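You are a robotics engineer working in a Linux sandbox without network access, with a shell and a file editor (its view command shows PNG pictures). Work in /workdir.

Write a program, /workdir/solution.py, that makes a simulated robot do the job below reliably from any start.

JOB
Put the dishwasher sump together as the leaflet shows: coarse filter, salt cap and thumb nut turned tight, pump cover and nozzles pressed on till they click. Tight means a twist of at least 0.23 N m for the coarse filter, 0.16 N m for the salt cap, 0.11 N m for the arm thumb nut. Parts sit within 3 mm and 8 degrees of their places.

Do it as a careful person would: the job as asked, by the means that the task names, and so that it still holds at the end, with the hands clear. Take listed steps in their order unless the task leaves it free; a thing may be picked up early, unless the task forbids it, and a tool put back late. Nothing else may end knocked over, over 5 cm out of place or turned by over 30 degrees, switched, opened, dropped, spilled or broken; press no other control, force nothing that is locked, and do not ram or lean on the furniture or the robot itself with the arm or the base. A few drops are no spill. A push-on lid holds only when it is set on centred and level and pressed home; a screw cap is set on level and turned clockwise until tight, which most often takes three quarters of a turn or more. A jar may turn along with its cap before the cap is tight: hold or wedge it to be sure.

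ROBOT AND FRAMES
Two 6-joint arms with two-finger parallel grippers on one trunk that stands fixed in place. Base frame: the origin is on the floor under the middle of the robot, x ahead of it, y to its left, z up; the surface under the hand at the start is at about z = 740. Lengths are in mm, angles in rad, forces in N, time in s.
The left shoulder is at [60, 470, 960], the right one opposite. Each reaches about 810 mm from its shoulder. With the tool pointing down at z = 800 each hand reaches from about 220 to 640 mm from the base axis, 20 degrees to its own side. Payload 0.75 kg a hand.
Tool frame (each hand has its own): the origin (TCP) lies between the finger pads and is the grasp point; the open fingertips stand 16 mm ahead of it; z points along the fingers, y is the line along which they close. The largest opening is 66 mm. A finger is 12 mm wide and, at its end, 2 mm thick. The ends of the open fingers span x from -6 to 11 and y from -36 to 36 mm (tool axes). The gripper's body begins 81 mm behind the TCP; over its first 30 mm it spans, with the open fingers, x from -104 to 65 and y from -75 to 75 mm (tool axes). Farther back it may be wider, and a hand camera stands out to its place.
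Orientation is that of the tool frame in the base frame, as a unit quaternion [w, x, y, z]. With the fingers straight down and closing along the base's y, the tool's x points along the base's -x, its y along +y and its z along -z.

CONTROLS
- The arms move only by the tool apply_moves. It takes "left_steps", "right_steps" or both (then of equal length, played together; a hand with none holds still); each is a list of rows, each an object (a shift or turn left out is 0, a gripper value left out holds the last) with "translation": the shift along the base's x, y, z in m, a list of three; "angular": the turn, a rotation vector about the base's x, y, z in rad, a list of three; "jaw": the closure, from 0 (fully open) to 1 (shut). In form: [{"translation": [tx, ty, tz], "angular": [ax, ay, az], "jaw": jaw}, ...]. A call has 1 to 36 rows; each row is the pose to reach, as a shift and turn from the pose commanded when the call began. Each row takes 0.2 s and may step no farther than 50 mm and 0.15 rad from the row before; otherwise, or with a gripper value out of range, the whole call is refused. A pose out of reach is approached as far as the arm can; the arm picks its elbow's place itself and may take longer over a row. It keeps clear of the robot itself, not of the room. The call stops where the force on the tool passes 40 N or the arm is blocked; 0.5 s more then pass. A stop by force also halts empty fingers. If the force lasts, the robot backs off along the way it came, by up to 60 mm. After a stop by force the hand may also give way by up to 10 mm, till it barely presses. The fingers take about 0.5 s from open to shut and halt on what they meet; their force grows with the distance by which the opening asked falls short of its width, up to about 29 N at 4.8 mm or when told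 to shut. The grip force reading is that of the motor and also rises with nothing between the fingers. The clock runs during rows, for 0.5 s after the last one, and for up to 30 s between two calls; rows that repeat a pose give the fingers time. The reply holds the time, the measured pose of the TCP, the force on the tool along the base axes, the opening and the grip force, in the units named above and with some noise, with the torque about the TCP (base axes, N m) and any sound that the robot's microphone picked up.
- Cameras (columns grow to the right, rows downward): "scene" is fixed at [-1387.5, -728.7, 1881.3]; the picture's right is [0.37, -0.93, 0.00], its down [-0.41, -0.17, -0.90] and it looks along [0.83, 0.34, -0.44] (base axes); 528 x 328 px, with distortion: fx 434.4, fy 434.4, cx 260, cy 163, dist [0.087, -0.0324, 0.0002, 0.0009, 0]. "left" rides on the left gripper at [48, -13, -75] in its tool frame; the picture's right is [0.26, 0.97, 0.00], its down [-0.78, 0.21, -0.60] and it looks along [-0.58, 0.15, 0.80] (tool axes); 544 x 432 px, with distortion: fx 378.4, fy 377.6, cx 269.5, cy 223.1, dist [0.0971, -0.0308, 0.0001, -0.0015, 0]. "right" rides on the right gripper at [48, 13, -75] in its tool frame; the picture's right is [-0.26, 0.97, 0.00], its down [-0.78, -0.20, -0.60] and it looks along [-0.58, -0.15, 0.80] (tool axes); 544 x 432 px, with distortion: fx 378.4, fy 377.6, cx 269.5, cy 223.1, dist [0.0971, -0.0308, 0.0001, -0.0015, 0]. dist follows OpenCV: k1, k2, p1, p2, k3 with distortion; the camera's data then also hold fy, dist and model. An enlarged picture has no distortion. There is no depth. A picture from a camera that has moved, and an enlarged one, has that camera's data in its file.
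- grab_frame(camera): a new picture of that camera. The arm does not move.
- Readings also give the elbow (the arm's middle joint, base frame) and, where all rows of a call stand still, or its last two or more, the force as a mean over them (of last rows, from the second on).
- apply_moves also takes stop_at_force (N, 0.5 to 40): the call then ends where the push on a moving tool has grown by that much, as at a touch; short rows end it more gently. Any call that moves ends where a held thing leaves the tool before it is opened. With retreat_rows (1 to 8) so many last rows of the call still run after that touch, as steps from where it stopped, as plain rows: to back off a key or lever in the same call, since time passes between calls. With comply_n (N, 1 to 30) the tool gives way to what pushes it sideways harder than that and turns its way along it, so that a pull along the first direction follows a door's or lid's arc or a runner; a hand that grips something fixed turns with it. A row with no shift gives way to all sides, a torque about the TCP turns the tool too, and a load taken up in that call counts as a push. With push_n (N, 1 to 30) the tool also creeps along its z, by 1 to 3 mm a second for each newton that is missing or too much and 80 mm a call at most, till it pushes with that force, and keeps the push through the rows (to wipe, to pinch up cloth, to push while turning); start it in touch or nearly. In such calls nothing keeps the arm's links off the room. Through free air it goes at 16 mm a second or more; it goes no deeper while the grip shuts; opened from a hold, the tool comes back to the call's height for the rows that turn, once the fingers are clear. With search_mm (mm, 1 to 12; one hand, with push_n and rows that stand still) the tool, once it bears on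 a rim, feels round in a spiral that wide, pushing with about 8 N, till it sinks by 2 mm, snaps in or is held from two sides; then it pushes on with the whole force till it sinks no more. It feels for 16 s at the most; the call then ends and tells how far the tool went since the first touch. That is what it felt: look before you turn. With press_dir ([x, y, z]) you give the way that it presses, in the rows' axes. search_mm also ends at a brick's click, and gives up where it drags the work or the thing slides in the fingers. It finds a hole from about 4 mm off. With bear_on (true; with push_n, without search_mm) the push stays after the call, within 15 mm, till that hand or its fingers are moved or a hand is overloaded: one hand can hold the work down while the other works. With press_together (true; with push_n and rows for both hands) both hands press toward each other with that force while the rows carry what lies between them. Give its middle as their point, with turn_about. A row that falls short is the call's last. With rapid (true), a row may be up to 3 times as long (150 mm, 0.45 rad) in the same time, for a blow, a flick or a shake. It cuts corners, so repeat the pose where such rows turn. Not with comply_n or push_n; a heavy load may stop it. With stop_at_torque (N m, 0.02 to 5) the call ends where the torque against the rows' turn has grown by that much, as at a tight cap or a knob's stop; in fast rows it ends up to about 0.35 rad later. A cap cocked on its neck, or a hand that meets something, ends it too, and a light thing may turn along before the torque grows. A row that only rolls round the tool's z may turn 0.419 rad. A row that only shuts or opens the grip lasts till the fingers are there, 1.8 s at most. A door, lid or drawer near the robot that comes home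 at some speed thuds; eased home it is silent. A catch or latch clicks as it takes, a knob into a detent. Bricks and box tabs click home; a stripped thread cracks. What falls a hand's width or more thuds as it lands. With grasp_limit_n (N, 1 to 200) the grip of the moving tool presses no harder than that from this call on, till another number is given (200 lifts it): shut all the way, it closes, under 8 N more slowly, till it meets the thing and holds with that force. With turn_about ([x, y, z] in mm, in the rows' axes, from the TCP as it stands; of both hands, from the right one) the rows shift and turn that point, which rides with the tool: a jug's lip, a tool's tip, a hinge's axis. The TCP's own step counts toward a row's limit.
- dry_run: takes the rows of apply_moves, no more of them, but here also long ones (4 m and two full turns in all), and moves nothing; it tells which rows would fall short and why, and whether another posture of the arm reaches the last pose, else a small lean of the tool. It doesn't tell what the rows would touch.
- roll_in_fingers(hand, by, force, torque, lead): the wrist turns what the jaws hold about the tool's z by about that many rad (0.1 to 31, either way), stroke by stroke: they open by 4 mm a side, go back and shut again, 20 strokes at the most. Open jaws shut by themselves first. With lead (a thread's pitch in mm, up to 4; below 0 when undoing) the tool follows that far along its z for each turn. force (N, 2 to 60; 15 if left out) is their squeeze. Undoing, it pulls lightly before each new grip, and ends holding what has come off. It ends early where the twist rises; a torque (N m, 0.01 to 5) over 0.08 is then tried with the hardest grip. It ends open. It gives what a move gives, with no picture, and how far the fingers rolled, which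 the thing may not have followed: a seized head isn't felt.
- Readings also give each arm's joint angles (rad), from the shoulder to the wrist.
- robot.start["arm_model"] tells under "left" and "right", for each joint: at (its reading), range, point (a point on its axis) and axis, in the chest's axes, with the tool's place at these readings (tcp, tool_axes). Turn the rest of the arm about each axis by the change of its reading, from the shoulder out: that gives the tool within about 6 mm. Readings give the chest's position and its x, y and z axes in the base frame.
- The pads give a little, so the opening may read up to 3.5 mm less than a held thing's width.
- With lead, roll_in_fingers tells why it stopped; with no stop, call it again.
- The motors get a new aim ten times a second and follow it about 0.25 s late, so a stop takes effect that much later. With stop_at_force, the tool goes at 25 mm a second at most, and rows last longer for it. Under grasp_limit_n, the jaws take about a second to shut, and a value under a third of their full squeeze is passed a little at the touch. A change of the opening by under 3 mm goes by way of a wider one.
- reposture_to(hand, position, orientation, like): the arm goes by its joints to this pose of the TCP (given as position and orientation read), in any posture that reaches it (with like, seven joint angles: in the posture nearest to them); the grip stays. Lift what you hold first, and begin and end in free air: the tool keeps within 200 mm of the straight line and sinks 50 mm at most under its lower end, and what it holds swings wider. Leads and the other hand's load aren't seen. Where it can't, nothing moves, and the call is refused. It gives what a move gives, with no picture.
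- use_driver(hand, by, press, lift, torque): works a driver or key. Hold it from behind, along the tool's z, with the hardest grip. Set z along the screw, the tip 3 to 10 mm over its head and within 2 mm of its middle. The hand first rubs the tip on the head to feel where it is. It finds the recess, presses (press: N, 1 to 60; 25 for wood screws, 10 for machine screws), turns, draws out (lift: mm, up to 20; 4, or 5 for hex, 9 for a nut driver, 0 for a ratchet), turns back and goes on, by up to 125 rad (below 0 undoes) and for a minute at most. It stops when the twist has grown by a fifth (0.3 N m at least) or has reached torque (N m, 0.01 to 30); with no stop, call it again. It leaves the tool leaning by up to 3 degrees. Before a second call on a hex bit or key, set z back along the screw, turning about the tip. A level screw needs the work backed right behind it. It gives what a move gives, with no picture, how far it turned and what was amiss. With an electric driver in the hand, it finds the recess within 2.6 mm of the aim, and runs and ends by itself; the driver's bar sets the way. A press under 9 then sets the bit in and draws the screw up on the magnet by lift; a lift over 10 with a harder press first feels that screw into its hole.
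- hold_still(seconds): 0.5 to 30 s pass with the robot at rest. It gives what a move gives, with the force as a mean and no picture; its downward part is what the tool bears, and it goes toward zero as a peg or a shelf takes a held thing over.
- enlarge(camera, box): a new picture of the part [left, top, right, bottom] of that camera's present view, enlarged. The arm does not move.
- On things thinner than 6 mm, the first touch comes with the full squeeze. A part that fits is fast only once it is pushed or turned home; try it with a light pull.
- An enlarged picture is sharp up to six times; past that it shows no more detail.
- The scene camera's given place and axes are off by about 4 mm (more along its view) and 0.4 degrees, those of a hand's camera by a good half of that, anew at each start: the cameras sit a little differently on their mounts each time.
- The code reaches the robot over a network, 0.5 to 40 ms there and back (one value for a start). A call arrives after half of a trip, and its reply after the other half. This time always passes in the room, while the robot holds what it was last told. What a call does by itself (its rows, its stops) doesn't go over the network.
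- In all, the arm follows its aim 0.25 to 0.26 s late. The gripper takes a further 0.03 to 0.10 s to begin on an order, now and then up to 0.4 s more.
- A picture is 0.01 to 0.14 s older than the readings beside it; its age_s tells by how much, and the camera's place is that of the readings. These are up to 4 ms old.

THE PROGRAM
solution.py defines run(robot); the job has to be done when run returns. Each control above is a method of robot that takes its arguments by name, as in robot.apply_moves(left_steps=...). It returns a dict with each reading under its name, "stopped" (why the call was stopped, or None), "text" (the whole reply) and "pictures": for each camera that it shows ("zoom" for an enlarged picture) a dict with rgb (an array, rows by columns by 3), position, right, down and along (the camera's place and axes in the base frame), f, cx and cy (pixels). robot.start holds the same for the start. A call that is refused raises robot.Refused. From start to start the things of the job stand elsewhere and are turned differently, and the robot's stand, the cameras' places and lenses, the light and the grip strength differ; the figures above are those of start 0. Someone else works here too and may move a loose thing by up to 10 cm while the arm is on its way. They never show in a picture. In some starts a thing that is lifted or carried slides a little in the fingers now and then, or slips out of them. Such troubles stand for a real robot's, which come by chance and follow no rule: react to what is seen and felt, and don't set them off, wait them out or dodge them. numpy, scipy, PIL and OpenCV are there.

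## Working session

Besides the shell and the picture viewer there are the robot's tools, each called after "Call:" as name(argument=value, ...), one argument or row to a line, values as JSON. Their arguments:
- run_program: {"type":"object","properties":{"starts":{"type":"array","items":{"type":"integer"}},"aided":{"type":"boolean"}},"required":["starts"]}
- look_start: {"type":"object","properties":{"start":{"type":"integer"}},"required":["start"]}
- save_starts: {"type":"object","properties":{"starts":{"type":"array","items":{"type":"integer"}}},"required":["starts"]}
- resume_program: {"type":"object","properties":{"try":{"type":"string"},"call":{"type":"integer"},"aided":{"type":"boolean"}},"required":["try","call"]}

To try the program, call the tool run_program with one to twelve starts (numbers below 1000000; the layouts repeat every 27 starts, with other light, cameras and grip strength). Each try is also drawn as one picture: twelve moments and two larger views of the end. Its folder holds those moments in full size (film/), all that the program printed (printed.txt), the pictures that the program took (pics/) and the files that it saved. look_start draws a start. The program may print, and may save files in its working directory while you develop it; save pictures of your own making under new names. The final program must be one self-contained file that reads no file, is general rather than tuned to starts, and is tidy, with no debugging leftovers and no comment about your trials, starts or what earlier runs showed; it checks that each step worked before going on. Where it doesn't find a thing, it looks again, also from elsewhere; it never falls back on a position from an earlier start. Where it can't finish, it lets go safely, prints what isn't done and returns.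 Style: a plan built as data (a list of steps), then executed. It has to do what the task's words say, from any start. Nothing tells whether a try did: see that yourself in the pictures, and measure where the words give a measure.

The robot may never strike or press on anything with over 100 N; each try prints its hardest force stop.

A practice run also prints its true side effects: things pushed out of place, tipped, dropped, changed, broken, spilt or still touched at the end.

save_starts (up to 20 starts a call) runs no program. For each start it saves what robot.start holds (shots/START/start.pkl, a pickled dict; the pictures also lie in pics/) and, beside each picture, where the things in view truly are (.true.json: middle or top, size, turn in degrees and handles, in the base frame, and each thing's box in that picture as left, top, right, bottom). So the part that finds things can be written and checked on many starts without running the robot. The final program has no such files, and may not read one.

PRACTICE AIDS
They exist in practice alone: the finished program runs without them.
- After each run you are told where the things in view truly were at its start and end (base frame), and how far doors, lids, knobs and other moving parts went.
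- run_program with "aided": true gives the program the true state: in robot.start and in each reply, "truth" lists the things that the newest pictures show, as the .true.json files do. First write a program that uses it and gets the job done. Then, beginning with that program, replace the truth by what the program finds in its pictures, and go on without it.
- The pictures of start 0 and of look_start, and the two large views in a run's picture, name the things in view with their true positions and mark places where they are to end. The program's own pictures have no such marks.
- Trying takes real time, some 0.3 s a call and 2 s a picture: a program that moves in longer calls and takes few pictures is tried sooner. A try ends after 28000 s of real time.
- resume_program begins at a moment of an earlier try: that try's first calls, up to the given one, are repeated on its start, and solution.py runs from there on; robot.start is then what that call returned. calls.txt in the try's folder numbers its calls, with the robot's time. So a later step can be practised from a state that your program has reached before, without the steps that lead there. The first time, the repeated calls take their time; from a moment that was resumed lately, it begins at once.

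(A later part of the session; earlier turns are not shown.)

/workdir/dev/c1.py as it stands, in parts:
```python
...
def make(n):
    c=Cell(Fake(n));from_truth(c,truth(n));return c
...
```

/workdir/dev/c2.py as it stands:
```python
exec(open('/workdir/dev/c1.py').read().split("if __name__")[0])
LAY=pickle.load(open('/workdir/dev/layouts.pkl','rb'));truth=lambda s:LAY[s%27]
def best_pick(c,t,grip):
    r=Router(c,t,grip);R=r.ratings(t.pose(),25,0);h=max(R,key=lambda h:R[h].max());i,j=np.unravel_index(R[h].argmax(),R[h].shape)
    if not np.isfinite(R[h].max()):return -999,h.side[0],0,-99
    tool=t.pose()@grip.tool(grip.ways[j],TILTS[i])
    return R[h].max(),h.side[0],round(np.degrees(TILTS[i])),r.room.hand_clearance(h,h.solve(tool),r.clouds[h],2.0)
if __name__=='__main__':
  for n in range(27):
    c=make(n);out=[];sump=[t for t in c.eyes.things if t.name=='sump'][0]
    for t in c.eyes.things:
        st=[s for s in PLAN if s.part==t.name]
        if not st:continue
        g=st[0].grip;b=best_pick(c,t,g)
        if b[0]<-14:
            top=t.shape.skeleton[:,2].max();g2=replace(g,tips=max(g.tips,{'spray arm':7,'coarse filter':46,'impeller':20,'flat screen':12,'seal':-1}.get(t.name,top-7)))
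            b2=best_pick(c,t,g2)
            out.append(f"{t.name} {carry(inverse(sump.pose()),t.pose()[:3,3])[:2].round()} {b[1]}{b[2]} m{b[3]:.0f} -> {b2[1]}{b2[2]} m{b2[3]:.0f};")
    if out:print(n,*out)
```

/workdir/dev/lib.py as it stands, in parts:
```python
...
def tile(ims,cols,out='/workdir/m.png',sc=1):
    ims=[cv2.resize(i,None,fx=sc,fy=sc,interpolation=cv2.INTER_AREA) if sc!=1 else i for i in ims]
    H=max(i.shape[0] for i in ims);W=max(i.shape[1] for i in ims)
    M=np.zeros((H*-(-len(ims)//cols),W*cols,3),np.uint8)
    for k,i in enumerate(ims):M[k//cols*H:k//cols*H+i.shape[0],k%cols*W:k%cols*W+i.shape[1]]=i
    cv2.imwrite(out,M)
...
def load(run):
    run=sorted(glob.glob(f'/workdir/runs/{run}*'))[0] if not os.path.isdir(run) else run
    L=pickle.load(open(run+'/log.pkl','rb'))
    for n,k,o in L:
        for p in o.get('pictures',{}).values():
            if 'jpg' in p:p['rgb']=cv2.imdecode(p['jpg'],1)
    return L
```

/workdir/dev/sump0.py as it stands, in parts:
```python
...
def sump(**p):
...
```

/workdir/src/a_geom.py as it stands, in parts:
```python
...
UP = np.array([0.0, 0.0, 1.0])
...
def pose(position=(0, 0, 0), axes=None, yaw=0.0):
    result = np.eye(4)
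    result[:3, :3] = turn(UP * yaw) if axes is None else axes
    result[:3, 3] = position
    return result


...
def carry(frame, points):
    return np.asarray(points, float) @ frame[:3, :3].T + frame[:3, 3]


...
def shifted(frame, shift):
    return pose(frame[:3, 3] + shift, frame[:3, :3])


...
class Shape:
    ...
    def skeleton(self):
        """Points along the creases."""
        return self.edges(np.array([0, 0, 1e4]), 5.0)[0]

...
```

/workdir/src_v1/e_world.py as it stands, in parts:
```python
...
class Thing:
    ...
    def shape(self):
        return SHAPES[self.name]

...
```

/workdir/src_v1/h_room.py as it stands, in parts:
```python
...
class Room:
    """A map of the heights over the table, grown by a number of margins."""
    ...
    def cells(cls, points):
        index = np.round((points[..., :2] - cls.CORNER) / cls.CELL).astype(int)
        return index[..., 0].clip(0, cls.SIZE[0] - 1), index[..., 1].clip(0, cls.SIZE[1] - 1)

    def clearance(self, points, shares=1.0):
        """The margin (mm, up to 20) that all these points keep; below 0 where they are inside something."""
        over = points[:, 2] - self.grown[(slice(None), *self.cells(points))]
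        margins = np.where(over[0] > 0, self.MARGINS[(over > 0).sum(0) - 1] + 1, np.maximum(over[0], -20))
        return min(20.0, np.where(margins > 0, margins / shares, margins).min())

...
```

View /workdir/m.png

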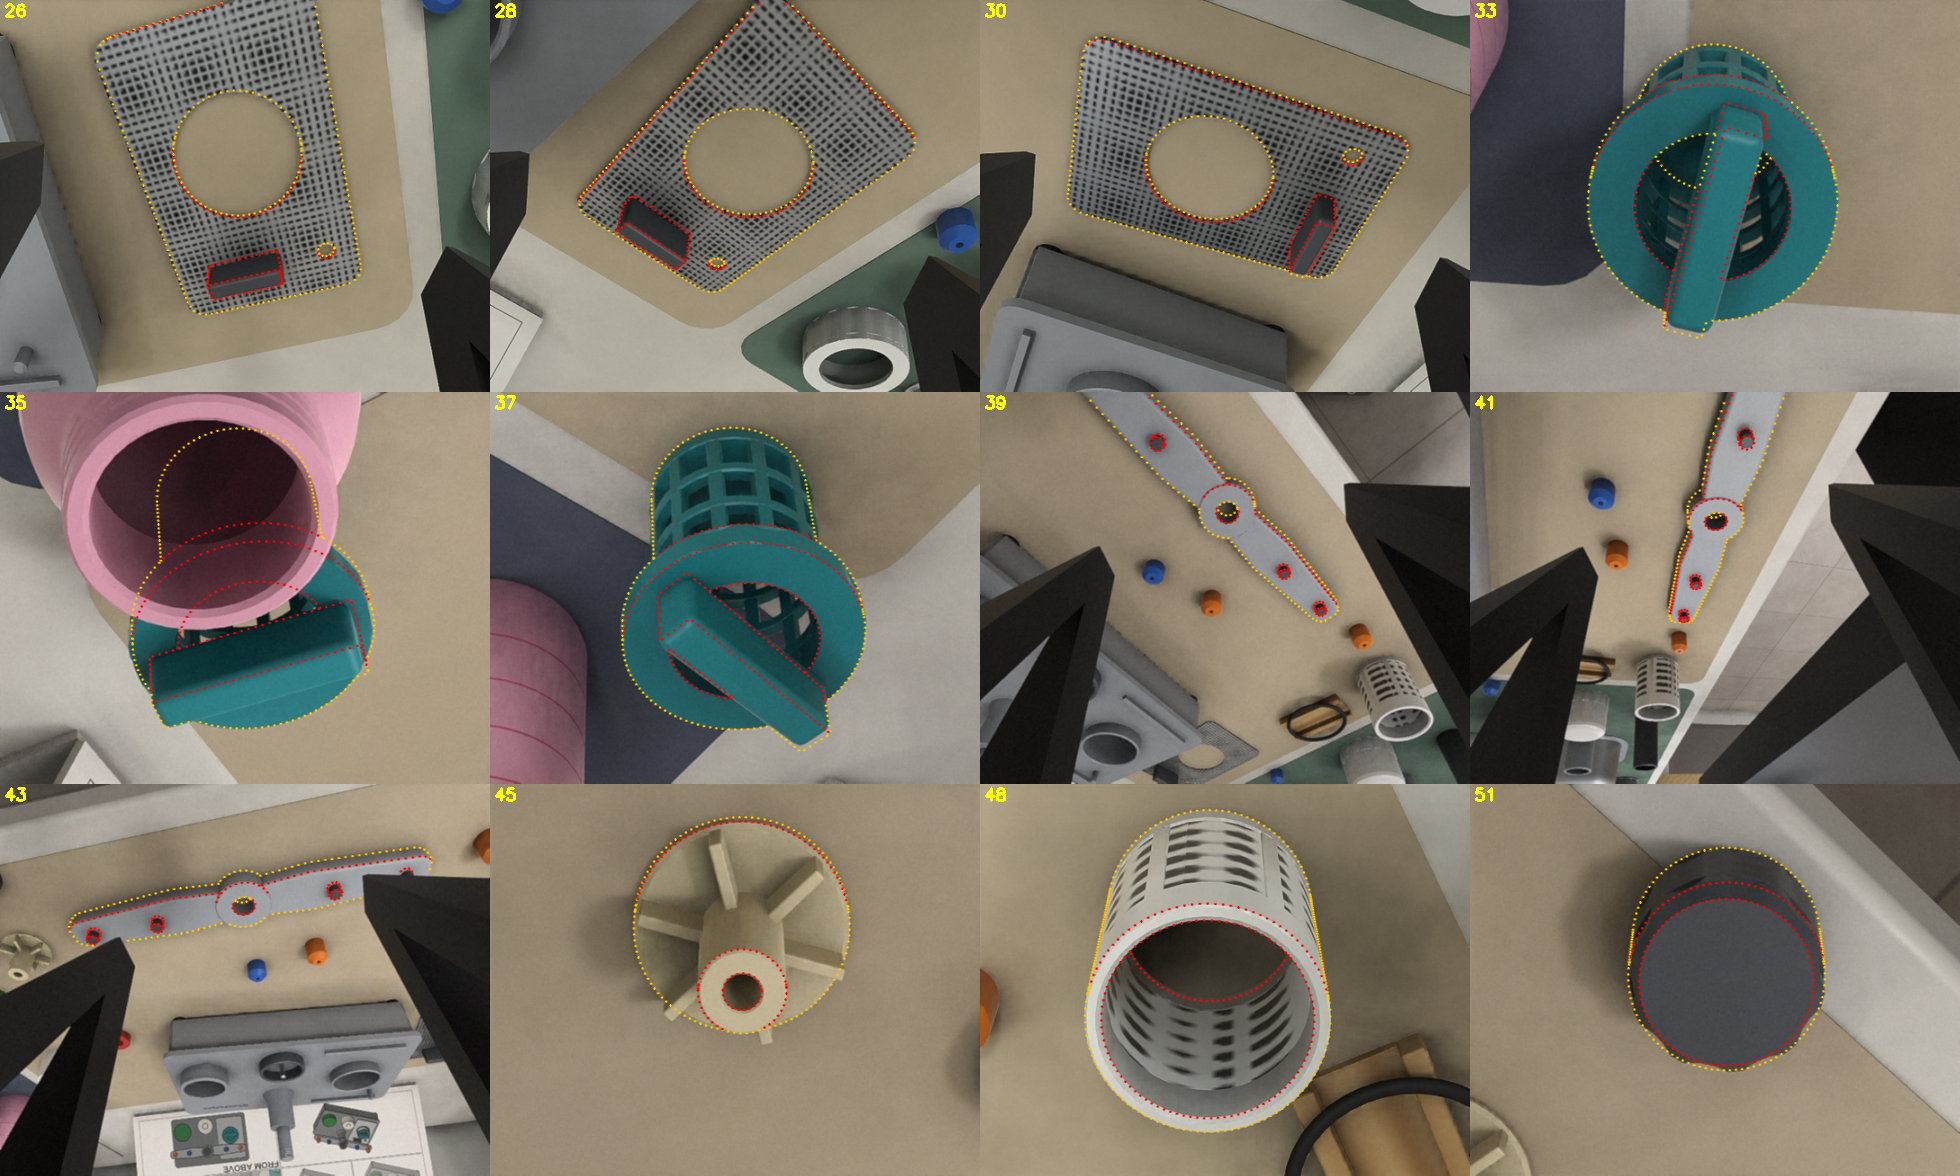

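```bash
cd /workdir; rm -f m.png; python3 - <<'E'
s=open('dev/c1.py').read();open('dev/off.py','w').write(s.split("if __name__")[0]+'''LAY=pickle.load(open('/workdir/dev/layouts.pkl','rb'));truth=lambda s:LAY[s%27]
'''+'def best_pick'+open('dev/c2.py').read().split('def best_pick')[1].split("if __name__")[0])
open('dev/c1.py','w').write("exec(open('/workdir/dev/off.py').read())\nif __name__"+s.split("if __name__")[1])
E
cat > dev/c3.py <<'E'
exec(open('/workdir/dev/off.py').read())
ims=[]
for n in (0,2,8,10,12,15,22,25):
    c=make(n);sump=[t for t in c.eyes.things if t.name=='sump'][0];F0=sump.frame.copy();hard=[]
    for t in c.eyes.things:
        st=[s for s in PLAN if s.part==t.name]
        if not st or t.name=='flat screen':continue
        g=st[0].grip;top=t.shape.skeleton[:,2].max();g2=replace(g,tips=max(g.tips,{'spray arm':7,'coarse filter':46,'impeller':19,'seal':-1}.get(t.name,top-8)))
        if best_pick(c,t,g2)[3]<4:hard.append((t,g2))
    room=c.room(sump);im=np.clip((c.room().grown[0]-738)*3,0,255).astype(np.uint8)[::-1,::-1][80:370,100:540];im=cv2.cvtColor(255-im,cv2.COLOR_GRAY2BGR)
    ring=sump.shape.skeleton[abs(sump.shape.skeleton[:,2]-41.2)<.1]*[1,1,0]
    for dx in range(-90,31,15):
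        for dy in range(-90,91,15):
            sump.frame=shifted(F0,(dx,dy,0))
            blocked=any(room.clearance(carry(shifted(sump.pose(),(-dx*s,-dy*s,0)),ring)+4*UP)<3 for s in(0,.33,.66))
            m=min([best_pick(c,t,g)[3] for t,g in hard]+[20])
            col=(0,180,0) if m>=5 else (0,200,255) if m>=1 else (0,0,255)
            i,j=Room.cells(sump.pose()[:3,3]);cv2.circle(im,(int(639-j-100),int(419-i-80)),3,col,1 if blocked else -1)
    sump.frame=F0
    for t,g in hard:i,j=Room.cells(t.pose()[:3,3]);cv2.circle(im,(int(639-j-100),int(419-i-80)),9,(255,0,255),1)
    i,j=Room.cells(sump.pose()[:3,3]);cv2.circle(im,(int(639-j-100),int(419-i-80)),23,(255,0,0),1)
    cv2.putText(im,str(n),(5,20),0,.7,(0,0,0),2);ims.append(im)
tile(ims,4)
E
time python3 dev/c3.py; ls -la m.png
```

```text
-rw-r--r-- 1 agent agent 114445 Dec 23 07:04 m.png
real	0m55.676s
user	0m55.786s
sys	0m0.136s
```

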